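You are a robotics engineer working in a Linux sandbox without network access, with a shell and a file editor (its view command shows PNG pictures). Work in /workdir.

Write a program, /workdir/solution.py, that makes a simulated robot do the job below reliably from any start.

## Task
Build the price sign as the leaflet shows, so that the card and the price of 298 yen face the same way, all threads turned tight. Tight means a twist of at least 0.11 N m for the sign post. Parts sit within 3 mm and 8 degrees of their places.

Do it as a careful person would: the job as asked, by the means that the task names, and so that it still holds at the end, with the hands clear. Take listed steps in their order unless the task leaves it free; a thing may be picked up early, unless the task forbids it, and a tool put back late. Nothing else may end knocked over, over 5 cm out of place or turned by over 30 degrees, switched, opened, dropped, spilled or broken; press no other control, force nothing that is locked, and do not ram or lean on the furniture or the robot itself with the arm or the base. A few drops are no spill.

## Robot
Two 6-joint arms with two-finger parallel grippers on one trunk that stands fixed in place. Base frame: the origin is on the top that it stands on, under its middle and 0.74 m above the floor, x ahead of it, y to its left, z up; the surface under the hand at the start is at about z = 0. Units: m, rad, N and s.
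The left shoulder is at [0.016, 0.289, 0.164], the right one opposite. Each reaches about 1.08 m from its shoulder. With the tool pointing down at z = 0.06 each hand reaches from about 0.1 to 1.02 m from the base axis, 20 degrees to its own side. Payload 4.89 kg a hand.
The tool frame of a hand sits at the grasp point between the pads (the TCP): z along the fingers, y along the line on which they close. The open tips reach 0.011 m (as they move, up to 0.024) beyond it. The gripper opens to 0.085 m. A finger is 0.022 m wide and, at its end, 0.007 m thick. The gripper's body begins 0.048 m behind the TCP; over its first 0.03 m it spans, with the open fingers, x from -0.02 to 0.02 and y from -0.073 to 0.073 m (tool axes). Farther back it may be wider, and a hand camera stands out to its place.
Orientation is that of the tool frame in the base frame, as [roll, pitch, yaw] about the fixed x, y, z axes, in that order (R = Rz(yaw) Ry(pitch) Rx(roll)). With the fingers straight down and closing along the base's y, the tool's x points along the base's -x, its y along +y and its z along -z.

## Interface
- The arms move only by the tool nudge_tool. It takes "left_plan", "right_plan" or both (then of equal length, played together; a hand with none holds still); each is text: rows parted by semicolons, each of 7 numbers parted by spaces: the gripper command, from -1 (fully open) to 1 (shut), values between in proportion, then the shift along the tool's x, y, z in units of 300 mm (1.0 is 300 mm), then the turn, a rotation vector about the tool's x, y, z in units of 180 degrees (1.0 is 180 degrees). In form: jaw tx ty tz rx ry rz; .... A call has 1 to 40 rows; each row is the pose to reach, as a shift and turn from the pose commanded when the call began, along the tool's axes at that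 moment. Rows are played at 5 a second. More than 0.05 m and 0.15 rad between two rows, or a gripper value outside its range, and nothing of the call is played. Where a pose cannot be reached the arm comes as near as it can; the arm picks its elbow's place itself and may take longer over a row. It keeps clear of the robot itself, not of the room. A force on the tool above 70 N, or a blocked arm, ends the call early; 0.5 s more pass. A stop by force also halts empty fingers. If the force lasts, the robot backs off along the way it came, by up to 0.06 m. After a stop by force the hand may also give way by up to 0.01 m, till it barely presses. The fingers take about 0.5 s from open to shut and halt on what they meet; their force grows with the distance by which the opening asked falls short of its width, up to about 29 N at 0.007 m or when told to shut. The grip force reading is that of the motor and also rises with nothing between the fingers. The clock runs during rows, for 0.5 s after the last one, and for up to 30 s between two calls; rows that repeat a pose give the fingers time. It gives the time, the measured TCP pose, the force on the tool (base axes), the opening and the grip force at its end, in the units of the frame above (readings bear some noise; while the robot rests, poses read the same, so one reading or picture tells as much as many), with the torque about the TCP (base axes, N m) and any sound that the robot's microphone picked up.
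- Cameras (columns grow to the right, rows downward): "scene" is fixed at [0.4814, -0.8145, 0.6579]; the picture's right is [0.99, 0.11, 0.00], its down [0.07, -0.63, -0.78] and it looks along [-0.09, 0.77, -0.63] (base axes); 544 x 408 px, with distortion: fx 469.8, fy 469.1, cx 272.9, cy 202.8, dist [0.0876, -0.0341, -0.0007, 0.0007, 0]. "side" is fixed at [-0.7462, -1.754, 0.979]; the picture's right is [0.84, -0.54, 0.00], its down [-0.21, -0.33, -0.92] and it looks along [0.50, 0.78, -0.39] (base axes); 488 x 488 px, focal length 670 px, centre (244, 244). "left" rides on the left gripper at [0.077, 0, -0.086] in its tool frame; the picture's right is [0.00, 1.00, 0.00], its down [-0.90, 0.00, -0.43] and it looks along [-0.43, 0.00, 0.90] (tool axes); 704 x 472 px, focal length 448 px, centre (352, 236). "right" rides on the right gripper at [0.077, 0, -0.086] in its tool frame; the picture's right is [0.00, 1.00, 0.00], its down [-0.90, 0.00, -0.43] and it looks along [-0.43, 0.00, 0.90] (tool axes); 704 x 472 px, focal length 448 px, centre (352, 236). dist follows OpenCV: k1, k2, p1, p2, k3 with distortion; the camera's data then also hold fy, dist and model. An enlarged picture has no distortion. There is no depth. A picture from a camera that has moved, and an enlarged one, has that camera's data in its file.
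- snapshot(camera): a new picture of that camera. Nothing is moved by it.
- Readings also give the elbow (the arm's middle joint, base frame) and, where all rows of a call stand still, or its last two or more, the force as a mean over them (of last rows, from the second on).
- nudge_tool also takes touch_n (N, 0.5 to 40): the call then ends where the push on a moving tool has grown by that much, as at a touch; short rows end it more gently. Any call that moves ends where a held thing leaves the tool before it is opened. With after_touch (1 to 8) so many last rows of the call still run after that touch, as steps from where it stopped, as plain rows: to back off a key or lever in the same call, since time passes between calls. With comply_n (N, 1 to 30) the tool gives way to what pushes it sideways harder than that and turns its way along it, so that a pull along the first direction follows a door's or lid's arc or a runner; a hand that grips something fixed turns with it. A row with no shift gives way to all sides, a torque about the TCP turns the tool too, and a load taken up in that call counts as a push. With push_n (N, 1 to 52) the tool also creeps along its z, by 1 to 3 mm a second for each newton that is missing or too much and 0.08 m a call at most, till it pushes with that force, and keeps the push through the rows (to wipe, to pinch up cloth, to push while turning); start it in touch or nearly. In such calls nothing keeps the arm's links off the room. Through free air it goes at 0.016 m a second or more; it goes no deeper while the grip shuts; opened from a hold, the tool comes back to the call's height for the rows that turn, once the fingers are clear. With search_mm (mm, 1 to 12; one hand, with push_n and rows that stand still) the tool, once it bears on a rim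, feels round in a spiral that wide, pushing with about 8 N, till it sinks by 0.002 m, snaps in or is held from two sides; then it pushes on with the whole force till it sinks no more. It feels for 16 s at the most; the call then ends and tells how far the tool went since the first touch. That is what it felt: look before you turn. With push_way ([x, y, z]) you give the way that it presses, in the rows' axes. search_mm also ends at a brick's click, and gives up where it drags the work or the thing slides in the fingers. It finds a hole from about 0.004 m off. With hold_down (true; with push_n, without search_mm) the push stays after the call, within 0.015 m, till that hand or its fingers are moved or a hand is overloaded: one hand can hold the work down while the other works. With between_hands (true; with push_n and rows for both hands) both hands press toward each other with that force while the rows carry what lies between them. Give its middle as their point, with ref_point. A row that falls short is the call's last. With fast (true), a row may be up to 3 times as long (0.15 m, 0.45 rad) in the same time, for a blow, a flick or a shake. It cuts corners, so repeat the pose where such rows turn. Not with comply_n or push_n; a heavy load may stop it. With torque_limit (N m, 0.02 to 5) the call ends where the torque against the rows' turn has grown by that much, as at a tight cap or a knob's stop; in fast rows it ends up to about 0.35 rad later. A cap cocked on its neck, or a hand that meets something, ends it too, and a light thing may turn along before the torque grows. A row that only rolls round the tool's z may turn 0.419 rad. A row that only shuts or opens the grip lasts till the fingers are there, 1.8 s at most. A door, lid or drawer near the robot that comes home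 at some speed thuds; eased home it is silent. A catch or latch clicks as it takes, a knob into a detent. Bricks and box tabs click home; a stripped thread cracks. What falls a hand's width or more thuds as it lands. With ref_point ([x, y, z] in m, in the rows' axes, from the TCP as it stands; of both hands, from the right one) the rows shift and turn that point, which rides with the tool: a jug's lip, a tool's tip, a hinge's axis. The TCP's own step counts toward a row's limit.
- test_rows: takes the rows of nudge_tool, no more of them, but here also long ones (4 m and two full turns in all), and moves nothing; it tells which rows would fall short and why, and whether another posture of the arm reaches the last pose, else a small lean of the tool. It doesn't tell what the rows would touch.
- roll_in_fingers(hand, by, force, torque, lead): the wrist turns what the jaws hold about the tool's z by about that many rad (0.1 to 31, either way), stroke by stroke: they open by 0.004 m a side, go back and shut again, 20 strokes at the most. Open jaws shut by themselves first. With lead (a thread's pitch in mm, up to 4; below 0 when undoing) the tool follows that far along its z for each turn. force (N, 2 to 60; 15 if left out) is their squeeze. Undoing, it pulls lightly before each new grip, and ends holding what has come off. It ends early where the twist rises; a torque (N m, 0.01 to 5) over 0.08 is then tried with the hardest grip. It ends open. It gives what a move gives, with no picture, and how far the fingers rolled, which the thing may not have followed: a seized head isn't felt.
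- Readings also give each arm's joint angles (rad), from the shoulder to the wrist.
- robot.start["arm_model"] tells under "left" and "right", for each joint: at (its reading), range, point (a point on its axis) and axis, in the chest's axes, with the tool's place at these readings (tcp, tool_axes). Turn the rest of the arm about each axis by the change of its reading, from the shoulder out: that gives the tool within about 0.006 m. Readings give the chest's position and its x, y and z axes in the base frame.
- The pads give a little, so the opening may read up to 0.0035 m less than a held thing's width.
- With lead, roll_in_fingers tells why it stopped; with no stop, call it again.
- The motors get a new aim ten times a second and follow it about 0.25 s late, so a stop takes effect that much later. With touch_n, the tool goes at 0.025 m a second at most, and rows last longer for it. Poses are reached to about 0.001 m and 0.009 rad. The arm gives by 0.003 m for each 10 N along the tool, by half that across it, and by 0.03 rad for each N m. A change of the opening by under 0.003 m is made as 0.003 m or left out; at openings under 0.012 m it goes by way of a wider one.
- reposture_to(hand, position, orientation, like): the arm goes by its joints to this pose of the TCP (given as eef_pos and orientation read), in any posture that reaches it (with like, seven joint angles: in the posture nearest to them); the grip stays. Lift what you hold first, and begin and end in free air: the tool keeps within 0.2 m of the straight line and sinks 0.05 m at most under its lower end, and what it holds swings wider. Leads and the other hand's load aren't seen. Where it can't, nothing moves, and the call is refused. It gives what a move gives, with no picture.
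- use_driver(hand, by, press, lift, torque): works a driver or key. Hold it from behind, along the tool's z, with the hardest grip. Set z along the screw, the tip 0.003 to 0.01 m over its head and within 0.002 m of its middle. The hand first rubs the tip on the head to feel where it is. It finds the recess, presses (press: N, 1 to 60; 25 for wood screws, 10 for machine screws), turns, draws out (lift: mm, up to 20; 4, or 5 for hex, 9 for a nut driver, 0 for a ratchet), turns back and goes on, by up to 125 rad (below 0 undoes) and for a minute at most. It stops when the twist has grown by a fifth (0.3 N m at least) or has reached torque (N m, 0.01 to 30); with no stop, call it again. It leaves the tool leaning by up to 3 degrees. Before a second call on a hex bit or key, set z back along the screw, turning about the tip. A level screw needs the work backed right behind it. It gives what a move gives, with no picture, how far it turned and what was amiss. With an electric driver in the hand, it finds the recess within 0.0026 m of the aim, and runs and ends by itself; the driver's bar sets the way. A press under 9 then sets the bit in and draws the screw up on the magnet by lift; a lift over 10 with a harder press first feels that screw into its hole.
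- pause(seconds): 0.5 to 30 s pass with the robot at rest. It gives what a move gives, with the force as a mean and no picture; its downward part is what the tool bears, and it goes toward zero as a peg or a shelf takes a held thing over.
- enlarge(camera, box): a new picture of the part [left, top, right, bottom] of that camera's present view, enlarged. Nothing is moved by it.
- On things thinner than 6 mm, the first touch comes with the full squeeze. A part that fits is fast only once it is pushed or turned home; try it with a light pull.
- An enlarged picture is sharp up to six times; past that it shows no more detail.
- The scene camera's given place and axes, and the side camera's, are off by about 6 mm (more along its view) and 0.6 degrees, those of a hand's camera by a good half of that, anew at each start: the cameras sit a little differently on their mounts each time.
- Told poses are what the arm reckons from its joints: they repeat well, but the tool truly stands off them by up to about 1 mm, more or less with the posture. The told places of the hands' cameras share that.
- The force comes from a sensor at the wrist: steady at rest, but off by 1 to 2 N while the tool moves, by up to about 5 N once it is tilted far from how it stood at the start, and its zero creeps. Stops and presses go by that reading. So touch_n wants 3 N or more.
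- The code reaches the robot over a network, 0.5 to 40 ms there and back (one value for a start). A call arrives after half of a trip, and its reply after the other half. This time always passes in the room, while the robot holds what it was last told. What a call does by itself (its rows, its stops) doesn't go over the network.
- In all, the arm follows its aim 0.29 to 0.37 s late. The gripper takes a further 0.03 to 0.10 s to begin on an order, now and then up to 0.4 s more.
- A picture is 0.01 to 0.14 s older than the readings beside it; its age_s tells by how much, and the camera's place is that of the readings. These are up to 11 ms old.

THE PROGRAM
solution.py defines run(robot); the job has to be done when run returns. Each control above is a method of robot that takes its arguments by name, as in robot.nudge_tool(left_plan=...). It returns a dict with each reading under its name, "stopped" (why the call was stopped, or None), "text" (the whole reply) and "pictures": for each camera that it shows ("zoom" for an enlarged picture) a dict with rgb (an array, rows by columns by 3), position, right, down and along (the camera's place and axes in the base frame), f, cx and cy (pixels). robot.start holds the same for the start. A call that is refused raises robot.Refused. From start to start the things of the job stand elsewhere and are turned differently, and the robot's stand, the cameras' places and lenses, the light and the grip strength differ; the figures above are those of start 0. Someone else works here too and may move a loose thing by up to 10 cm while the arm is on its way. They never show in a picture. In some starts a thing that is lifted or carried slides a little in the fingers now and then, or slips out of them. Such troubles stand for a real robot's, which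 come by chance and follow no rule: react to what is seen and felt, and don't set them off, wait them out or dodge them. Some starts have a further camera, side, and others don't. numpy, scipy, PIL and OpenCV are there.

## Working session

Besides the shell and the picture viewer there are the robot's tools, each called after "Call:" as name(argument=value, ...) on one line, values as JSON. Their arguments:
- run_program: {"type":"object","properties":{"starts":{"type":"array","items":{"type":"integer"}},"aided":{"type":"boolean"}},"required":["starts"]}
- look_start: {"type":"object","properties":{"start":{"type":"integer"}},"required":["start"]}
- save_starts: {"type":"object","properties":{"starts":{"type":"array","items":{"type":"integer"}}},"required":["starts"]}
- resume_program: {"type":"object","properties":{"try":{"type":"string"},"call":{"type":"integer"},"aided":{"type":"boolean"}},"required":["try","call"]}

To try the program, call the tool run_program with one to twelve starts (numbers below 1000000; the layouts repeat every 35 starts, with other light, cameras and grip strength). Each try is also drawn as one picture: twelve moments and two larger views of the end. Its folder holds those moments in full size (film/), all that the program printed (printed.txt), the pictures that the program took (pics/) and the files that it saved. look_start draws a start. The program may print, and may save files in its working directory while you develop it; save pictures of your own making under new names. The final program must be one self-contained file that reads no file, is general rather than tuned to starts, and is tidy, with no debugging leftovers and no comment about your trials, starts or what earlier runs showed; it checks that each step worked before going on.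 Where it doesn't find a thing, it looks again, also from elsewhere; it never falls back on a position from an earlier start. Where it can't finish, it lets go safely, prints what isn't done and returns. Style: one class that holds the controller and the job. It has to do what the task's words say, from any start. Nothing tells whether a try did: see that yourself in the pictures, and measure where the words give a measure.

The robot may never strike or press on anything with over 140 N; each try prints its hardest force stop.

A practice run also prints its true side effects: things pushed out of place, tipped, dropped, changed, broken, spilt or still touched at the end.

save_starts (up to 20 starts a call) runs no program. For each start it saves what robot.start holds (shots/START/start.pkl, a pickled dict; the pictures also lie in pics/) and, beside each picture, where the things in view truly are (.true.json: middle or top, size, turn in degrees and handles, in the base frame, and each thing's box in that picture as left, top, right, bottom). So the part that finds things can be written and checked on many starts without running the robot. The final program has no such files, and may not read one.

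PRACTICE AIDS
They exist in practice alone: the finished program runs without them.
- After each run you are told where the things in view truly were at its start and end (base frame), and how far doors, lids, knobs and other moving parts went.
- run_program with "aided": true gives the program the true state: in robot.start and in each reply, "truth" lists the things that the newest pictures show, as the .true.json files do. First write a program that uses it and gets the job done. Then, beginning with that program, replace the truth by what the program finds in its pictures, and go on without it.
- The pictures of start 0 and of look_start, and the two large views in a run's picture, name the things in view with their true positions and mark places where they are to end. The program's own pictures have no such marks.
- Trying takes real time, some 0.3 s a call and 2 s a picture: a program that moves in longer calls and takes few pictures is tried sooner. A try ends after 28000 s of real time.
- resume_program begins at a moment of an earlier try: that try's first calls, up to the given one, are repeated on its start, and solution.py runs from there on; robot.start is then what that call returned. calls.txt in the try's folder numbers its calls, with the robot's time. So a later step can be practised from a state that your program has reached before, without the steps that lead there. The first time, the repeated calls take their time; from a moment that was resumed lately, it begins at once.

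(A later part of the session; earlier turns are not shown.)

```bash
                    part.home.seat = part.home.seat @ turn(z=np.pi) if part.holder is part.home.holder else part.home.seat
            if not unread:
                return
        raise Trouble(f"the print on the {parts[0].kind} cannot be read")

    @staticmethod
    def marks_on(tiles):
        return ["yen", "5", "8", "2", "9"]

    def seek(self, thing, places=()):
        """Finds a thing that is not where it was thought to be: at one of these places, or on the table."""
        views, last = [], thing.pose[:3, 3].copy()
        for _ in self.more_views(views, last):
            options = [(fit, None) for rest in RESTS.get(thing.kind, [np.eye(4)])
                       for fit in self.search(views, thing.kind, rest, TABLE, thing)[:1]]
            for place in places:
                holder = place.holder
                fit = self.locate_with_load(views, holder, self.looseness(holder.kind, 0.003), 0.004)
                if fit.count > 60 and fit.share < 0.35:
                    fit = (self.search(views, holder.kind, np.eye(4), TABLE, holder) + [fit])[0]
                    fit.pose = fit.pose @ turn(z=np.pi * (fit.pose[:3, 0] @ holder.pose[:3, 0] < 0))
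                if fit.share > SURE:
                    self.place(holder, fit.pose)
                options += [(self.locate(views, thing.kind, shift(z=rise) @ holder.pose @ place.seat,
                                         (0.001, 0.001, 0.002, 0.02, 0.02, 0.01), 0.004, thing), holder)
                            for rise in np.arange(0, place.entry + 0.004, 0.008)]
            fit, holder = max(options, key=lambda option: option[0].share * (option[0].count > 25), default=(None, None))
            if fit and fit.count > 25 and fit.share > SURE + 0.15 * (len(views) == 1):
                thing.holder = holder
                return self.place(thing, fit.pose)
        raise Trouble(f"the {thing.name} is nowhere to be seen")

'''
open('p4_find.py','w').write(s)
s=open('p1_looks.py').read()
s=s.replace('SURE = 0.55','''SURE = 0.55
RACK_SLOTS = (-0.1, -0.05, 0, 0.05, 0.1)
RESTS = {}
# Points on the printed part of a face, in rows from the top.
PRINTS = {kind: np.stack(np.meshgrid(np.linspace(-half, half, 25), -front, np.linspace(top, bottom, 33), indexing="ij"), -1)[:, 0].swapaxes(0, 1)
          for kind, (half, front, top, bottom) in {"tile": (0.016, 0.0026, 0.054, 0.017), "card": (0.08, 0.0035, 0.085, 0.025)}.items()}''')
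open('p1_looks.py','w').write(s)
s=open('p1_head.py').read().replace('import islice','import chain, islice'); open('p1_head.py','w').write(s)
s=open('p2_init.py').read().replace("self.things, self.sign = [], None","self.things, self.sign = [], None\n        self.headroom = 0.29"); open('p2_init.py','w').write(s)
s=open('p3_plan.py').read()
s=s.replace('''    # ------------------------------------------------------------------ choosing grips
''','''    def make_way(self, hand, bearing):
        """Parks the other arm so that this one has room; this one draws back first if it is in the way of that."""
        if self.body_gap(OTHER[hand], self.park_pose(OTHER[hand], bearing), FULL_OPENING) < 0.01:
            self.travel(hand, self.park_pose(hand, 0.3))
        self.park(OTHER[hand], bearing)
        self.busy = hand

    # ------------------------------------------------------------------ choosing grips
''')
open('p3_plan.py','w').write(s)
E
cat > p5_job.py <<'E'
    # ------------------------------------------------------------------ taking

    def look_at_part(self, hand, part):
        """Measures anew where the part stands; tells whether it is about where it was thought to be."""
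        views, holder = [self.picture(hand)], part.holder
        if holder:
            fit = self.locate(views, holder.kind, holder.pose, self.looseness(holder.kind, 0.002), 0.004, holder)
            if fit.count > 40 and fit.share < 0.25:
                return False
        freedom = np.array(self.looseness(part.kind, 0.002))
        if part.kind in ("tile", "card"):
            freedom[[1, 3]] = 0.0007, 0.025
        fit = self.locate(views, part.kind, part.pose, freedom, 0.005, part)
        if fit.share > SURE:
            self.place(part, fit.pose @ turn(x=-rotation_vector(inverse(part.pose) @ fit.pose)[0]))
        return fit.share > SURE

    def approach(self, part, target):
        """Brings a hand just over the part and looks at it on the way; begins anew if it is not there any more."""
        for _ in range(5):
            way = self.choose_grasp(part, target.holder.pose @ target.seat)
            hand, grasp = way.hand, part.pose @ inverse(way.grip)
            self.make_way(hand, way.park)
            self.set_opening(hand, GRIPS[part.kind].opening)
            self.travel(hand, self.stand_off(grasp))
            if self.look_at_part(hand, part):
                grasp = part.pose @ inverse(way.grip)
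                self.follow(hand, self.through([self.aim[hand], self.stand_off(grasp), shift(z=0.03) @ grasp], 0.03))
                if self.look_at_part(hand, part):
                    return way
                self.go(hand, self.stand_off(grasp))
            self.seek(part, [part.home] if part.home else [])
        raise Trouble(f"the {part.name} is never where it was seen")

    def take(self, part, target):
        """Lifts the part; tells with which hand, and whether that grip can mount it."""
        way = self.approach(part, target)
        hand, grasp = way.hand, part.pose @ inverse(way.grip)
        if self.play(hand, self.line(self.aim[hand], grasp, 0.005) + [grasp], touch_n=8):
            raise Trouble(f"the fingers met something on their way to the {part.name}")
        self.move_fingers(hand, 0)
        self.held[hand], part.holder = part, None
        part.grip = self.squared(inverse(self.tool(hand)) @ part.pose, part.kind)
        self.check_hold(hand)
        part.first = part.grip, self.see_load([self.picture(hand)], hand, part.grip)
        self.go(hand, shift(z=0.03) @ grasp, 0.012)
        self.check_hold(hand)
        return hand, way.direct

    @staticmethod
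    def squared(grip, kind):
        """The grip as the pads make it: the part midway between them and flush with them."""
        side = np.array([0, 1.0 if kind in ROUND_KINDS else np.sign(grip[1, 1]), 0])
        axis = unit(grip[:3, 2] * [1, 0, 1])
        square = shift(grip[0, 3], 0, grip[2, 3])
        square[:3, :3] = np.c_[np.cross(side, axis), side, axis]
        return square

    def check_hold(self, hand):
        part = self.held[hand]
        if abs(self.opening(hand) - GRIPS[part.kind].width) > 0.003:
            raise Trouble(f"the {part.name} is not between the fingers")

    def see_load(self, views, hand, grip, reach=0.003):
        """Fits the held part to the pictures, from this grip; the fit tells the grip that they show."""
        part, tool = self.held[hand], self.tool(hand)
        fit = self.locate(views, part.kind, tool @ grip, (0.003, 0.0004, 0.006, 0.006, 0.04, 0.003), reach, part,
                          (0, 0, GRIPS[part.kind].height))
        fit.grip = inverse(tool) @ fit.pose
        return fit

    def find_load(self, views, hand):
        """The best fit of a held part that may have slid down or swung between the pads."""
        part, tool = self.held[hand], self.tool(hand)
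        pinch, fits = shift(z=GRIPS[part.kind].height), []
        swings = (0,) if part.kind in ROUND_KINDS else (0, 0.12, -0.12, 0.3, -0.3)
        for drop, swing in product(np.arange(-0.005, 0.03, 0.005), swings):
            if swing == 0 or abs(drop) < 0.001:
                guess = shift(z=-drop) @ tool @ part.grip @ pinch @ turn(y=swing) @ inverse(pinch)
                fits.append(self.see_load(views, hand, inverse(tool) @ guess, 0.004 + 0.03 * abs(swing)))
                fits[-1].rating = fits[-1].share - 2 * abs(drop) - 0.1 * abs(swing)
        return max(fits, key=lambda fit: fit.rating)

    def look_at_load(self, view, hand):
        """Compares the held part with how it looked when it was taken; tells whether it surely still sits so."""
        part = self.held[hand]
        self.check_hold(hand)
        grip, first = part.first
        fit = self.see_load([view], hand, first.grip)
        change = inverse(first.grip) @ fit.grip
        if (fit.share > max(first.share - 0.15, 0.4) and np.abs(change[:3, 3]).max() < 0.0015
                and np.linalg.norm(rotation_vector(change)) < 0.02):
            part.grip = shift(y=fit.grip[1, 3] - grip[1, 3]) @ grip
            return fit.doubt[0] < 0.002
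        fit = self.find_load([view], hand)
        if fit.share > SURE and part.kind != "card":
            part.grip = fit.grip @ inverse(first.grip) @ grip
        return False

    def second_look(self, view, hand, place, final):
        """Measures the held part from the side with the other hand's camera, against what it is to go on."""
        part, other = self.held[hand], OTHER[hand]
        part.pose, outline = self.tool(hand) @ part.grip, self.corners(part.kind)
        points = np.vstack([moved(part.pose, outline[outline[:, 2] < 0.02] * 1.05), moved(shift(z=place.entry + 0.001) @ final, outline[outline[:, 2] == 0])])
        sides = [self.vantage(other, points, side * self.aim[hand][:3, 1], [self.aim[hand], final @ inverse(part.grip)], ()) for side in (1, -1)]
        tool = max(sides, key=lambda option: option[0])[1]
        if tool is None:
            return
        self.set_opening(other, FULL_OPENING)
        self.travel(other, tool)
        side_view = self.picture(other)
        fit = self.locate_with_load([side_view], place.holder, (0.002, 0.002, 0.001, 0, 0, 0.005), 0.004)
        if fit.share > 0.4:
            side_view.tool = place.holder.pose @ inverse(fit.pose) @ side_view.tool
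        fit = self.find_load([side_view], hand)
        if fit.share > 0.4:
            part.grip = self.squared(fit.grip, part.kind)
            part.first = part.grip, self.see_load([view], hand, part.grip)

    # ------------------------------------------------------------------ putting in place

    def sight(self, view, place, seat):
        """Where the held part is home, measured on the thing that it is to go on."""
        holder, base = place.holder, place.base
        fit = self.locate_with_load([view], holder, (0.002, 0.002, 0.001, 0, 0, 0.015), 0.005)
        if fit.share < 0.3:
            raise Trouble(f"the {holder.name} is not where it was")
        self.place(holder, self.at_height(fit.pose, 0))
        frame = fit.pose
        if base is not holder:
            freedom = (0.0007, 0.0007, 0.0005, 0.025 * (base.kind == "card"), 0, 0.005 * (base.kind != "post"))
            fit = self.locate([view], base.kind, frame @ base.seat, freedom, 0.004 if base.kind == "card" else 0.002, base)
            if fit.share > 0.4:
                frame = fit.pose @ inverse(base.seat)
        mouth = moved(frame @ seat, [0, 0, place.entry])
        return flat(*mouth - place.entry * UP, heading(frame @ seat))

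    def align(self, hand, pose):
        """Brings the held part to this pose as nearly as the arm's steps allow."""
        part = self.held[hand]
        self.go(hand, pose @ inverse(part.grip), 0.015)
        for _ in range(3):
            miss = (pose - self.tool(hand) @ part.grip)[:3, 3] * [1, 1, 0]
            if np.linalg.norm(miss) < 0.0005:
                break
            self.play(hand, [shift(*miss) @ self.aim[hand]] * 2)

    def height_over(self, hand, goal):
        return (self.tool(hand) @ self.held[hand].grip)[2, 3] - goal[2, 3]

    def lower(self, hand, goal, force):
        """Lowers the held part, slowly where it may meet something, till it bears; tells how far above the goal."""
        for beyond in (0.003, 0.006, 0.009):
            way, drops = self.height_over(hand, goal) + beyond, [0.0]
            while drops[-1] < way:
                drops.append(drops[-1] + (0.005 if 0.008 < drops[-1] < way - 0.016 else 0.002))
            stopped = self.play(hand, [shift(z=-min(drop, way)) @ self.aim[hand] for drop in drops[1:] + [way]], touch_n=force)
            self.check_hold(hand)
            if stopped or self.height_over(hand, goal) + beyond > 0.0015:
                break
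        return self.height_over(hand, goal)

    def insert(self, hand, goal, entry):
        """Feels the held part into its seat; tells whether it got there."""
        part = self.held[hand]
        enough = 0.0065 if part.kind == "post" else 0.0025
        for x, y in [(0, 0), (0, 1), (0, -1), (1.5, 0), (-1.5, 0)]:
            self.align(hand, shift(z=entry + 0.004) @ goal @ shift(x * 0.001, y * 0.001))
            for force in (5, 10):
                if self.lower(hand, goal, force) < enough:
                    return True
            self.go(hand, shift(z=entry + 0.004 - self.height_over(hand, goal)) @ self.aim[hand], 0.01)
        return False

    def put(self, hand, place):
        """Carries the held part to a place and puts it in by sight and touch; gives its pose there."""
        part = self.held[hand]
        angle, _ = self.placing(hand, part, part.grip, place.holder.pose @ place.seat, GRIPS[part.kind].turns)
        seat = place.seat @ turn(z=angle)
        self.travel(hand, shift(z=place.entry + 0.06) @ place.holder.pose @ seat @ inverse(part.grip))
        self.park(OTHER[hand])
        view = self.picture(hand)
        self.look_at_load(view, hand)
        goal = self.sight(view, place, seat)
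        for attempt in range(3):
            self.go(hand, shift(z=place.entry + 0.03) @ goal @ inverse(part.grip), 0.02)
            view = self.picture(hand)
            is_sure = self.look_at_load(view, hand)
            goal = self.sight(view, place, seat)
            if (attempt or not is_sure) and part.kind not in ("post", "tube"):
                self.second_look(view, hand, place, goal)
            if self.insert(hand, goal, place.entry):
                return goal
        raise Trouble(f"the {part.name} does not go into its place")

    def let_go(self, hand, pose, holder=None):
        """Opens the fingers and draws back from the part, which stays at this pose."""
        part, self.held[hand] = self.held[hand], None
        part.holder = holder
        self.place(part, pose)
        self.move_fingers(hand, GRIPS[part.kind].width + 0.014)
        self.go(hand, self.aim[hand] @ shift(z=-0.06), 0.02)

    def set_aside(self, hand, target):
        """Stands the held part on the table, to take it anew."""
        part = self.held[hand]
        self.look_at_load(self.picture(hand), hand)
        spot = self.free_spot(hand, part, target.holder.pose @ target.seat)
        self.travel(hand, shift(z=0.05) @ spot @ inverse(part.grip))
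        self.look_at_load(self.picture(hand), hand)
        self.go(hand, shift(z=0.01) @ spot @ inverse(part.grip), 0.02)
        self.lower(hand, spot, 4)
        self.let_go(hand, spot)

    # ------------------------------------------------------------------ screwing a post on

    def run_down(self, hand):
        """Rolls the post's rod between the fingers till its thread is snug."""
        for _ in range(4):
            reply = self.robot.roll_in_fingers(hand=hand, by=12.0, force=20, torque=0.09, lead=1.25)
            self.reading = reply
            self.aim[hand] = self.tool(hand)
            self.set_opening(hand, self.opening(hand))
            if reply["stopped"]:
                return
        raise Trouble("the post's thread does not take")

    def sleeve_grip(self, post):
        """The hand, its park for the other arm and its pose on the post's thick sleeve that leave most room to turn."""
        def rating(option):
            hand, bearing, tool = option
            poses = [self.about(post, -angle) @ tool @ shift(z=-back) for angle in (0, 0.3, 0.6) for back in (0, 0.03, 0.07)]
            gap = min(self.work_gap(hand, pose, 0.045, self.park_pose(OTHER[hand], bearing), post) for pose in poses)
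            return min(gap, 0.012) + 0.002 * (hand == self.busy) + 0.001 * bearing - 0.003 * np.abs(rotation_vector(inverse(tool) @ self.aim[hand])[2])
        centre = shift(*post.pose[:3, 3] + 0.026 * UP)
        tools = [centre @ turn(z=yaw) @ turn(y=-0.66) @ DOWN @ shift(0.004, 0, -PINCH_DEPTH) for yaw in np.arange(24) * np.pi / 12]
        return max(product(HANDS, PARKS, tools), key=rating)

    @staticmethod
    def about(post, angle):
        return shift(*post.pose[:3, 3]) @ turn(z=angle) @ shift(*-post.pose[:3, 3])

    def twist(self, hand, post):
        """The torque that the post puts on the hand, about the post's axis."""
        lever = self.tool(hand)[:3, 3] - post.pose[:3, 3]
        return self.reading[hand + "_torque"][2] + np.cross(lever, self.force(hand))[2]

    def mean_twist(self, hand, post, count):
        twists = [self.twist(hand, post)]
        for _ in range(count - 1):
            self.reading = self.robot.pause(seconds=0.5)
            twists.append(self.twist(hand, post))
        return np.mean(twists)

    def tighten(self, post):
        """Turns the post tight by its sleeve, which gives the fingers more hold than the rod, and measures the twist."""
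        for _ in range(4):
            hand, bearing, tool = self.sleeve_grip(post)
            self.make_way(hand, bearing)
            self.set_opening(hand, 0.045)
            self.travel(hand, tool @ shift(z=-0.07))
            self.go(hand, tool @ shift(z=-0.03), 0.02)
            if self.play(hand, self.line(self.aim[hand], tool, 0.005) + [tool], touch_n=8):
                raise Trouble("the fingers met something on their way to the post's sleeve")
            zero, twists = self.mean_twist(hand, post, 6), []
            self.move_fingers(hand, 0)
            for angle in np.arange(1, 16) * 0.04:
                self.play(hand, [self.about(post, -angle) @ tool] * 3)
                twists.append(self.mean_twist(hand, post, 2) - zero)
                if twists[-1] > TIGHT and self.mean_twist(hand, post, 4) - zero > TIGHT:
                    break
            self.move_fingers(hand, 0.045)
            self.go(hand, self.aim[hand] @ shift(z=-0.07), 0.02)
            if len(twists) < 15 or np.mean(twists[-4:]) > 0.135:
                return
        raise Trouble("the post does not get tight")

    # ------------------------------------------------------------------ the job

    def is_home(self, part, place):
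        off = inverse(place.seat) @ part.seat if part.holder is place.holder else shift(1)
        return np.abs(off[:3, 3]).max() < 0.003 and off[2, 2] > np.cos(0.07)

    def check_seat(self, hand, part):
        """Looks whether the part that was let go still sits where it was put."""
        fit = self.locate([self.picture(hand)], part.kind, part.pose, (0.001, 0.001, 0.001, 0.02, 0.01, 0.005), 0.004, part)
        if fit.share < 0.4 or np.abs((fit.pose - part.pose)[:3, 3]).max() > 0.003:
            raise Trouble(f"the {part.name} did not stay in its place")

    def try_mounting(self, part, target):
        for _ in range(3):
            hand, direct = self.take(part, target)
            if direct:
                break
            self.set_aside(hand, target)
        else:
            raise Trouble(f"no grip on the {part.name} suits its place")
        goal = self.put(hand, target)
        if part.kind == "post":
            self.run_down(hand)
        self.let_go(hand, self.at_height(goal, target.seat[2, 3]), self.sign)
        self.check_seat(hand, part)

    def free_hands(self, target):
        """After a mishap: puts down what is still held and draws the hand back."""
        hand = self.busy
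        part = self.held[hand]
        self.play(hand, [self.aim[hand]] * 3)
        if part and abs(self.opening(hand) - GRIPS[part.kind].width) < 0.003:
            if part.home:
                return self.let_go(hand, self.put(hand, part.home), part.home.holder)
            return self.set_aside(hand, target)
        if part:
            self.held[hand], part.pose = None, self.at_height(self.tool(hand) @ part.grip, 0)
            self.move_fingers(hand, GRIPS[part.kind].opening)
        if self.aim[hand][2, 3] < 0.25:
            self.go(hand, self.aim[hand] @ shift(z=-0.05), 0.02)

    def mount(self, name, x, height, entry, base):
        """One step of the leaflet, tried anew after each mishap."""
        seat = shift(x, 0, height)
        bases = [thing for thing in self.things if thing.name == base and self.sign in (thing, thing.holder)]
        base = min(bases, key=lambda thing: apart(thing.pose, self.sign.pose @ seat))
        target = Record(holder=self.sign, seat=seat, entry=entry, base=base)
        loose = [thing for thing in self.things if thing.name == name and thing.holder is not self.sign]
        part = min(loose, key=lambda thing: apart(thing.pose, self.sign.pose @ seat))
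        for _ in range(6):
            try:
                self.try_mounting(part, target)
                break
            except Trouble as trouble:
                print(f"{trouble}; looking again")
                self.free_hands(target)
                self.seek(part, [target] + ([part.home] if part.home else []))
                if self.is_home(part, target):
                    break
        else:
            raise Trouble(f"the {name} could not be mounted")
        if name == "post":
            self.tighten(part)

    def build(self):
        self.survey()
        for step in STEPS:
            self.mount(*step)
        for hand in HANDS:
            self.park(hand)


E
sed -i 's/^PINCH_DEPTH =/TIGHT = 0.17\nPINCH_DEPTH =/' p1_parts.py
sed -i 's/from types import SimpleNamespace as Record//' p1_head.py
python3 - <<'E'
s=open('/workdir/dev/p2_init.py').read()
s=s.replace('class Trouble(','''class Record:
    """A plain bundle of named values."""

    def __init__(self, **values):
        vars(self).update(values)


class Trouble(''')
open('/workdir/dev/p2_init.py','w').write(s)
s=open('/workdir/dev/p1_head.py').read().replace('product\n\n\nimport','product\n\nimport')
a=s.index('def shift(')
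t=open('/workdir/dev/p2_init.py').read(); i=t.index('class SignBuilder')
open('/workdir/dev/p1_head.py','w').write(s[:a]+t[:i]+s[a:]); open('/workdir/dev/p2_init.py','w').write(t[i:])
E
cat > x_log.py <<'E'
import pickle, traceback, time
NAMES = {'sign foot': 'foot', 'sign post': 'post', 'black price rail': 'black rail', 'red card rail': 'red rail', 'two tile': 'tile 2', 'nine tile': 'tile 9', 'eight tile': 'tile 8', 'five tile': 'tile 5',
         'yen tile': 'tile yen', 'spacer tube': 'tube', 'red end cap': 'cap', 'croquette card': 'card', 'orange offer flag': 'flag', 'peg block': 'peg block', 'tile rack': 'tile rack', 'card rack': 'card rack', 'price sign leaflet': 'leaflet'}
def true_thing(t):
    name = NAMES.get(t['name'])
    if name is None: return None
    pose = flat(*t['centre'][:2], t['foot_top_z'][0], np.radians(t['yaw']))
    if name == 'leaflet': pose = pose @ shift(y=-0.0965)
    return Record(name=name, kind='tile' if name.startswith('tile ') and name != 'tile rack' else name, pose=pose, seat=None, holder=None, grip=None, tilt=t['tilt'], centre=np.array(t['centre']))
def mm(v): return '[' + ' '.join('%.1f' % (a * 1000) for a in np.ravel(v)) + ']'
class Spy:
    def __init__(s, robot): s.r = robot; s.start = robot.start; s.truth = []; s.n = 0
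    def __getattr__(s, name):
        def call(**k):
            out = getattr(s.r, name)(**k); s.n += 1
            if name in ('snapshot', 'enlarge'): s.truth = out.get('truth') or []
            s.last = out
            return out
        return call
class Logged(SignBuilder):
    def __init__(self, robot):
        super().__init__(Spy(robot)); self.n = 0; self.logf = open('log.txt', 'w'); self.tag = 'survey'
    def log(self, *a): print('%.0f c%d v%d' % (self.reading['clock'], self.robot.n, self.n - 1), *a, file=self.logf, flush=True)
    def true(self, kind, pose): return min([t for t in map(true_thing, self.robot.truth) if t and t.kind == kind], key=lambda t: np.linalg.norm((t.pose - pose)[:3, 3]), default=None)
    def err(self, kind, pose):
        t = self.true(kind, pose)
        return '' if t is None else 'true-est %s tilt %s' % (mm(pose[:3, :3].T @ (t.centre - moved(pose, [0, 0, self.corners(kind)[:, 2].max() / 2]))), t.tilt)
    def picture(self, hand, window=None):
        v = super().picture(hand, window); name = 'v%03d_%s' % (self.n, self.tag.replace(' ', '')); self.n += 1
        cv2.imwrite(name + '.png', v.rgb[:, :, ::-1].astype(np.uint8))
        strip = lambda t: {k: (getattr(x, 'name', 1) if isinstance(x, Record) else x) for k, x in vars(t).items() if k != 'first'}
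        pickle.dump(dict(hand=hand, tool=v.tool, f=v.f, cx=v.centre[0] + .5, cy=v.centre[1] + .5, opening=self.opening(hand), other_opening=self.opening(OTHER[hand]), aims={h: self.tool(h) for h in HANDS},
            things=[strip(t) for t in self.things], held=self.held[self.busy] and strip(self.held[self.busy]), busy=self.busy, truth=self.robot.truth, mounts=self.mounts, greys=self.greys), open(name + '.pkl', 'wb'))
        return v
    def tagged(self, tag, f, *a):
        old, self.tag = self.tag, tag
        try: return f(*a)
        finally: self.tag = old
    def fit(self, *a, **k):
        self.last = super().fit(*a, **k); self.fits.append(self.last); return self.last
    fits = []
    def shares(self):
        s = ' '.join('%.2f/%d' % (f.share, f.count) for f in self.fits[-3:]); self.fits = []; return s
    def search(self, views, kind, *a):
        out = super().search(views, kind, *a); self.shares()
        self.log('  search', kind, len(views), [('%.2f/%.2f' % (f.score, f.share), f.pose[:2, 3].round(3).tolist()) for f in out[:2]]); return out
    def read(self, parts):
        self.tagged('read', super().read, parts); self.log('read', self.shares(), [round(float(p.print.mean()), 2) for p in parts])
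        pickle.dump([p.print for p in parts], open('print_%s.pk' % parts[0].kind, 'wb'))
    def seek(self, thing, places=()):
        self.log('SEEK', thing.name); was = thing.pose
        self.tagged(thing.name + '_seek', super().seek, thing, places); self.shares()
        self.log('SOUGHT', thing.name, was[:3, 3].round(3), '->', thing.pose[:3, 3].round(3), 'up %.2f' % thing.pose[2, 2], 'on', thing.holder and thing.holder.name, self.err(thing.kind, thing.pose))
    def look_at_part(self, h, part):
        was = part.pose; self.fits = []; ok = self.tagged(part.name + '_look', super().look_at_part, h, part)
        self.log('  look', 'ok' if ok else 'NOTSEEN', self.shares(), mm((inverse(was) @ part.pose)[:2, 3]), self.err(part.kind, part.pose)); return ok
    def take(self, part, target): return self.tagged(part.name + '_first', super().take, part, target)
    def put(self, h, place): return self.tagged(self.held[h].name + '_held', super().put, h, place)
    def look_at_load(self, view, h):
        part = self.held[h]; g = part.grip; self.fits = []; sure = super().look_at_load(view, h); n = len(self.fits); f = self.fits[0]; c = inverse(part.first[1].grip) @ f.grip
        self.log('  load', 'sure' if sure else 'same' if n == 1 else 'CHANGED', '%.2f->%.2f' % (part.first[1].share, f.share), mm(c[:3, 3]), 'pitch %.1f' % np.degrees(rotation_vector(c)[1]), 'set', mm((inverse(g) @ part.grip)[:3, 3]), '%.1f' % np.degrees(rotation_vector(inverse(g) @ part.grip)[1]), self.err(part.kind, self.tool(h) @ part.grip)); self.fits = []; return sure
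    def second_look(self, view, h, place, final):
        part = self.held[h]; g = part.grip; self.fits = []; self.tagged(part.name + '_side', super().second_look, view, h, place, final)
        self.log('  side', '%.2f %.2f' % (self.fits[0].share, max(f.share for f in self.fits[1:-1])) if len(self.fits) > 2 else 'NO VIEW', 'set', mm((inverse(g) @ part.grip)[:3, 3]), '%.1f' % np.degrees(rotation_vector(inverse(g) @ part.grip)[1]), self.err(part.kind, self.tool(h) @ part.grip)); self.fits = []
    def sight(self, view, place, seat):
        was = place.holder.pose @ seat; self.fits = []; goal = super().sight(view, place, seat)
        self.log('  sight', self.shares(), mm((inverse(was) @ goal)[:3, 3])); return goal
    def choose_grasp(self, part, goal):
        way = super().choose_grasp(part, goal)
        self.log('grasp', part.name, way.hand, 'tilt %.0f' % np.degrees(np.arccos(-way.grip[2, 2].clip(-1, 1))), 'gap %.3f' % way.gap, 'direct' if way.direct else 'ASIDE'); return way
    def play(self, hand, poses, **options):
        stopped = super().play(hand, poses, **options)
        if stopped and 'as much as was asked' not in stopped: self.log('  STOP', stopped[:110])
        sound = {k: v for k, v in self.reading.items() if 'sound' in k or 'heard' in k or 'mic' in k}
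        if sound: self.log('  SOUND', sound)
        return stopped
    def align(self, h, pose):
        super().align(h, pose); self.log('  aligned', mm((inverse(pose) @ self.tool(h) @ self.held[h].grip)[:2, 3]))
    def lower(self, h, goal, force):
        left = super().lower(h, goal, force); self.log('  lowered', force, 'left %.1f' % (left * 1000), 'F', self.force(h), 'stop' if self.reading['stopped'] else '', 'grip', self.reading[h + '_grip_force']); return left
    def mean_twist(self, h, post, count):
        t = super().mean_twist(h, post, count); self.tw.append(t); return t
    def tighten(self, post):
        self.tw = []
        try: super().tighten(post)
        finally: self.log('  tight', self.busy, ' '.join('%.2f' % (t - self.tw[0]) for t in self.tw[1:]))
    def run_down(self, h):
        z = self.tool(h)[2, 3]; super().run_down(h); self.log('  rundown', mm(self.tool(h)[2, 3] - z), self.reading['stopped'][:60])
    def check_seat(self, h, part):
        self.fits = []
        try: self.tagged(part.name + '_after', super().check_seat, h, part)
        finally: f = self.last; self.log('  SEAT', part.name, self.shares(), mm((inverse(part.pose) @ f.pose)[:3, 3]), self.err(part.kind, part.pose))
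    def free_hands(self, target):
        self.log('TROUBLE', traceback.format_exc().splitlines()[-1][-150:]); super().free_hands(target)
def run(robot):
    b = Logged(robot)
    try: b.build(); b.log('DONE cpu %.0f' % time.process_time())
    except Exception:
        b.log('FAIL', traceback.format_exc().splitlines()[-1], [l.split(', in ')[-1] + l.split('line')[1].split(',')[0] for l in traceback.format_exc().splitlines() if ', in ' in l])
        robot.pause(seconds=1); b.tag = 'fail'; b.picture(b.busy)
E
OUT=lib.py ./mk.sh x_log.py; ./mk.sh x_log.py; python3 -m pyflakes lib.py 2>/dev/null | head; sed -i "s/o.things.append(Record(kind=kind,name=kind,pose=f.pose))/o.add(kind,f.pose)/; s/(kind in ('leaflet','post','cap','tube')) and //; s/' %.0f\/%.0f e%.0f'%(f.score\*100,f.share\*100,e)/' %.0f%s'%(f.share*100,'!%.0f'%e if e>3.5 else '')/; s/' (%.0f\/%.0f)'%(f.score\*100,f.share\*100)/' (%.0f)'%(f.share*100)/" t8.py;  python3 t8.py 0 2 4 6 8 10 12 > a.txt & python3 t8.py 1 3 5 7 9 11; wait; cat a.txt
```

```text
_start1 29s foot 95 (15) | tack 90 (51) | cack 94 (43) | pock 79 (30) | rail 95 | bail 94 (24) | llet 58 (44) | post 98 99 (50) | flag 91 | ccap 94 91 | tube 86 82 (22)
_start3 29s foot 96 | tack 91 (44) | cack 84 (41) | pock 93 (49) | rail 99 | bail 93 (33) | llet 76 (43) | post 100 96 (74) | flag 96 | ccap 98 97 | tube 84 83 (11)
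start11 30s foot 96 | tack 91 (41) | cack 98 (46) | pock 91 (49) | rail 94 | bail 89 (29) | llet 68 (27) | post 100 98 (54) | flag 86 | ccap 98 96 | tube 87 81 (31)
_start4 29s foot 94 (17) | tack 77 (67) | cack 85 (50) | pock 82 (50) | rail 99 | bail 79 (31) | llet 70 (23) | post 86 88 (50) | flag 96 | ccap 97 95 | tube 88 85 (9)
_start6 28s foot 94 (15) | tack 98 (37) | cack 72 (51) | pock 90 (26) | rail 93 | bail 89 (32) | llet 74 (34) | post 96 97 (50) | flag 93 | ccap 97 96 | tube 95 92 (31)
_start8 27s foot 94 (22) | tack 88 (44) | cack 86 (42) | pock 73 (49) | rail 92 | bail 95 (40) | llet 68 (31) | post 97 94 (50) | flag 92 | ccap 99 94 | tube 93 91 (29)
_start0 28s foot 95 | tack 88 (44) | cack 95 (45) | pock 81 (47) | rail 97 | bail 95 (33) | llet 68 (24) | post 97 96 (52) | flag 97 | ccap 100 93 | tube 91 93 (21)
_start2 29s foot 97 (19) | tack 97 (66) | cack 88 (51) | pock 87 (52) | rail 98 | bail 89 (36) | llet 89 (32) | post 100 93 (57) | flag 97 | ccap 96 92 | tube 89 90 (29)
start10 26s foot 91 (15) | tack 82 (35) | cack 85 (47) | pock 96 | rail 96 | bail 86 (56) | llet 52 (24) | post 100 99 (50) | flag 100 (6) | ccap 98 95 | tube 92 90 (16)
start12 28s foot 96 | tack 96 (44) | cack 91 (41) | pock 85 (50) | rail 99 | bail 93 (32) | llet 63 (26) | post 100 98 (51) | flag 95 | ccap 99 98 | tube 95 92 (32)
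_start5 27s foot 82 | tack 87 (44) | cack 98 (44) | pock 85 (25) | rail 93 | bail 88 (31) | llet 83 (36) | post 89 86 (62) | flag 91 | ccap 95 89 | tube 95 92 (29)
_start7 29s foot 97 | tack 94 (40) | cack 80 (49) | pock 92 (33) | rail 100 | bail 90 (32) | llet 71 (35) | post 100 99 (55) | flag 100 | ccap 100 100 | tube 93 17!371 (14)
_start9 24s foot 97 | tack 98 (49) | cack 89 (37) | pock 94 (47) | rail 98 (36) | bail 94 (26) | llet 69 (31) | post 100 97 (54) | flag 96 | ccap 99 98 | tube 94 91 (17)
```

```bash
cd /workdir; ls; ls dev; wc -l dev/p*.py dev/x_log.py; cat dev/mk.sh; cat dev/p1_head.py dev/p1_parts.py
```

```text
dev
pics
runs
shots
solution.py
start0
a.txt
ba.pkl
ba.py
base0.py
chk_rows.py
dry.py
exp1.py
exp2.py
exp3.py
exp_base.py
fing.py
foot.pkl
kin.py
leaf.png
lib.py
m1.png
m2.png
mk.sh
mont.py
off.py
p1_head.py
p1_looks.py
p1_parts.py
p2_arm.py
p2_init.py
p3_plan.py
p4_find.py
p4_see.py
p5_job.py
r0.pk
r1.pk
scenes0.png
scenes1.png
scenes2.png
t0.py
t1.py
t10.py
t11.py
t11s.py
t2.py
t3.py
t4.py
t5.py
t6.py
t7.py
t8.py
t9.py
truth.py
x_carry.py
x_log.py
x_rail.py
x_truth.py
  102 dev/p1_head.py
   76 dev/p1_looks.py
   49 dev/p1_parts.py
  168 dev/p2_arm.py
   12 dev/p2_init.py
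  191 dev/p3_plan.py
  217 dev/p4_find.py
  210 dev/p4_see.py
  349 dev/p5_job.py
  100 dev/x_log.py
 1474 total
#!/bin/bash
cd /workdir/dev; cat p1_head.py p1_parts.py p1_looks.py p2_init.py p2_arm.py p3_plan.py p4_see.py p4_find.py p5_job.py "$@" > ${OUT:-../solution.py}; python3 -c "import ast;ast.parse(open('${OUT:-../solution.py}').read())"
"""Builds the price sign of the leaflet with two arms and their hand cameras.

Poses are 4 x 4 matrices. A part's frame has its origin in the middle of its underside, z up, x along its
length (the way its print is read) and its printed face toward -y. The sign's frame is that of its foot.
"""
from itertools import chain, islice, product

import cv2
import numpy as np
from scipy.ndimage import gaussian_filter1d, map_coordinates
from scipy.spatial.transform import Rotation

HANDS = ("left", "right")
OTHER = {"left": "right", "right": "left"}
MIRROR = {"left": np.array([1.0, -1.0, 1.0]), "right": np.ones(3)}
UP = np.array([0.0, 0.0, 1.0])
DOWN = np.diag([-1.0, 1.0, -1.0, 1.0])
FULL_OPENING = 0.0852
FINGER_BEADS = 14

# The right arm; the left one is its mirror image.
ARM_BASE = np.array([0.06, -0.42, 0.164])
UPPER_ARM, FOREARM, WRIST_LINK, WRIST_OFFSET, HAND_LENGTH = 0.425, 0.392, 0.1, 0.134, 0.242


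class Record:
    """A plain bundle of named values."""

    def __init__(self, **values):
        vars(self).update(values)


class Trouble(Exception):
    """A step did not work out."""


def shift(x=0.0, y=0.0, z=0.0):
    pose = np.eye(4)
    pose[:3, 3] = x, y, z
    return pose


def turn(x=0.0, y=0.0, z=0.0):
    pose = np.eye(4)
    pose[:3, :3] = Rotation.from_rotvec([x, y, z]).as_matrix()
    return pose


def flat(x, y, z=0.0, yaw=0.0):
    return shift(x, y, z) @ turn(z=yaw)


def moved(pose, points):
    return np.asarray(points) @ pose[:3, :3].T + pose[:3, 3]


def inverse(pose):
    return np.linalg.inv(pose)


def rotation_vector(pose):
    return Rotation.from_matrix(pose[:3, :3]).as_rotvec()


def heading(pose):
    return np.arctan2(pose[1, 0], pose[0, 0])


def wrapped(angle, period=2 * np.pi):
    return (angle + period / 2) % period - period / 2


def apart(a, b):
    """Level distance between the origins of two poses."""
    return np.hypot(*(a[:2, 3] - b[:2, 3]))


def unit(v):
    return v / np.maximum(np.linalg.norm(v, axis=-1, keepdims=True), 1e-12)


def beads(a, b, radius, count):
    """Spheres (x, y, z, radius) on the line from a to b."""
    centres = np.linspace(a, b, count)
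    return np.c_[centres, np.full(count, radius)]


def box(length, width, bottom, top, x=0.0, y=0.0):
    """A solid: its middle, its half sizes and whether it is round."""
    return x, y, (bottom + top) / 2, length / 2, width / 2, (top - bottom) / 2, 0


def drum(diameter, bottom, top, x=0.0):
    return x, 0, (bottom + top) / 2, diameter / 2, diameter / 2, (top - bottom) / 2, 1


CAMERA_TILT = 0.4447
CAMERA = shift(0.077, 0, -0.086) @ turn(y=-CAMERA_TILT) @ turn(z=np.pi / 2)
FOCAL_LENGTH, PICTURE_SIZE = 448.0, np.array([704, 472])
TRUNK = np.vstack([beads([0, 0, 0.01], [0, 0, 0.04], 0.047, 2), beads([-0.1, 0, 0.09], [0.04, 0, 0.09], 0.035, 5),
                   beads([0.02, 0, 0.1], [-0.22, 0, 0.8], 0.028, 22)])

STUDS = (-0.105, 0.105)
RAIL = [box(0.21, 0.017, 0, 0.022), *(drum(0.025, 0, 0.022, x) for x in STUDS)]
SHAPES = {kind: np.array(solids) for kind, solids in {
    "foot": [box(0.26, 0.09, 0, 0.01), *(drum(0.008, 0.01, 0.021, x) for x in STUDS)],
    "post": [drum(0.022, 0, 0.04), drum(0.01, 0.04, 0.151)],
    "black rail": RAIL,
    "red rail": RAIL,
    "tile": [box(0.036, 0.005, 0, 0.056)],
    "tube": [drum(0.022, 0, 0.052)],
    "cap": [drum(0.022, 0, 0.026)],
    "card": [box(0.17, 0.004, 0, 0.09)],
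    "flag": [box(0.04, 0.018, 0, 0.016), box(0.058, 0.004, 0.016, 0.065)],
    "peg block": [box(0.15, 0.06, 0, 0.012)],
    "tile rack": [box(0.26, 0.044, 0, 0.02)],
    "card rack": [box(0.2, 0.06, 0, 0.02)],
    "leaflet": [box(0.42, 0.19 - y, 0, 0.023 + y * 1.45, y=0.095 + y / 2) for y in np.arange(12) * 0.0152],
}.items()}

# How a part is taken: the height of the pinch, its width there, the opening for it, the places along it (the best
# first), and the turns after which it looks the same.
ROUND = np.arange(12) * np.pi / 6
ROUND_KINDS = ("post", "tube", "cap")
GRIPS = {kind: Record(height=height, width=width, opening=opening, places=places, turns=turns)
         for kind, (height, width, opening, places, turns) in {
    "post": (0.119, 0.01, 0.032, (0,), ROUND),
    "black rail": (0.016, 0.017, 0.036, (0, -0.04, 0.04, -0.07, 0.07), (0, np.pi)),
    "red rail": (0.016, 0.017, 0.036, (0, -0.04, 0.04, -0.07, 0.07), (0, np.pi)),
    "tile": (0.037, 0.005, 0.022, (0,), (0,)),
    "tube": (0.033, 0.022, 0.042, (0,), ROUND),
    "cap": (0.0155, 0.022, 0.042, (0,), ROUND),
    "card": (0.062, 0.004, 0.026, (0,), (0,)),
    "flag": (0.037, 0.004, 0.026, (0, -0.012, 0.012), (0, np.pi)),
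}.items()}
SLOTS = (-0.063, -0.021, 0.021, 0.063)
# The leaflet's steps: the part, its seat along and above the foot, how far it slides in, and the part it goes on.
STEPS = [*(("post", x, 0.01, 0.011, "foot") for x in STUDS),
         ("black rail", 0, 0.05, 0.111, "foot"),
         *((f"tile {mark}", x, 0.056, 0.016, "black rail") for mark, x in zip(("2", "9", "8", "yen"), SLOTS)),
         *(("tube", x, 0.072, 0.089, "post") for x in STUDS),
         ("red rail", 0, 0.124, 0.037, "foot"),
         *(("cap", x, 0.146, 0.015, "post") for x in STUDS),
         ("card", 0, 0.13, 0.016, "red rail"),
         ("flag", 0, 0.208, 0.012, "card")]
TIGHT = 0.17
PINCH_DEPTH = 0.012
TILTS = np.radians([0, 12, -12, 24, -24, 36, -36, 45, -45, 54, -54, 63, -63])
PARKS = (-0.9, -1.5)
```

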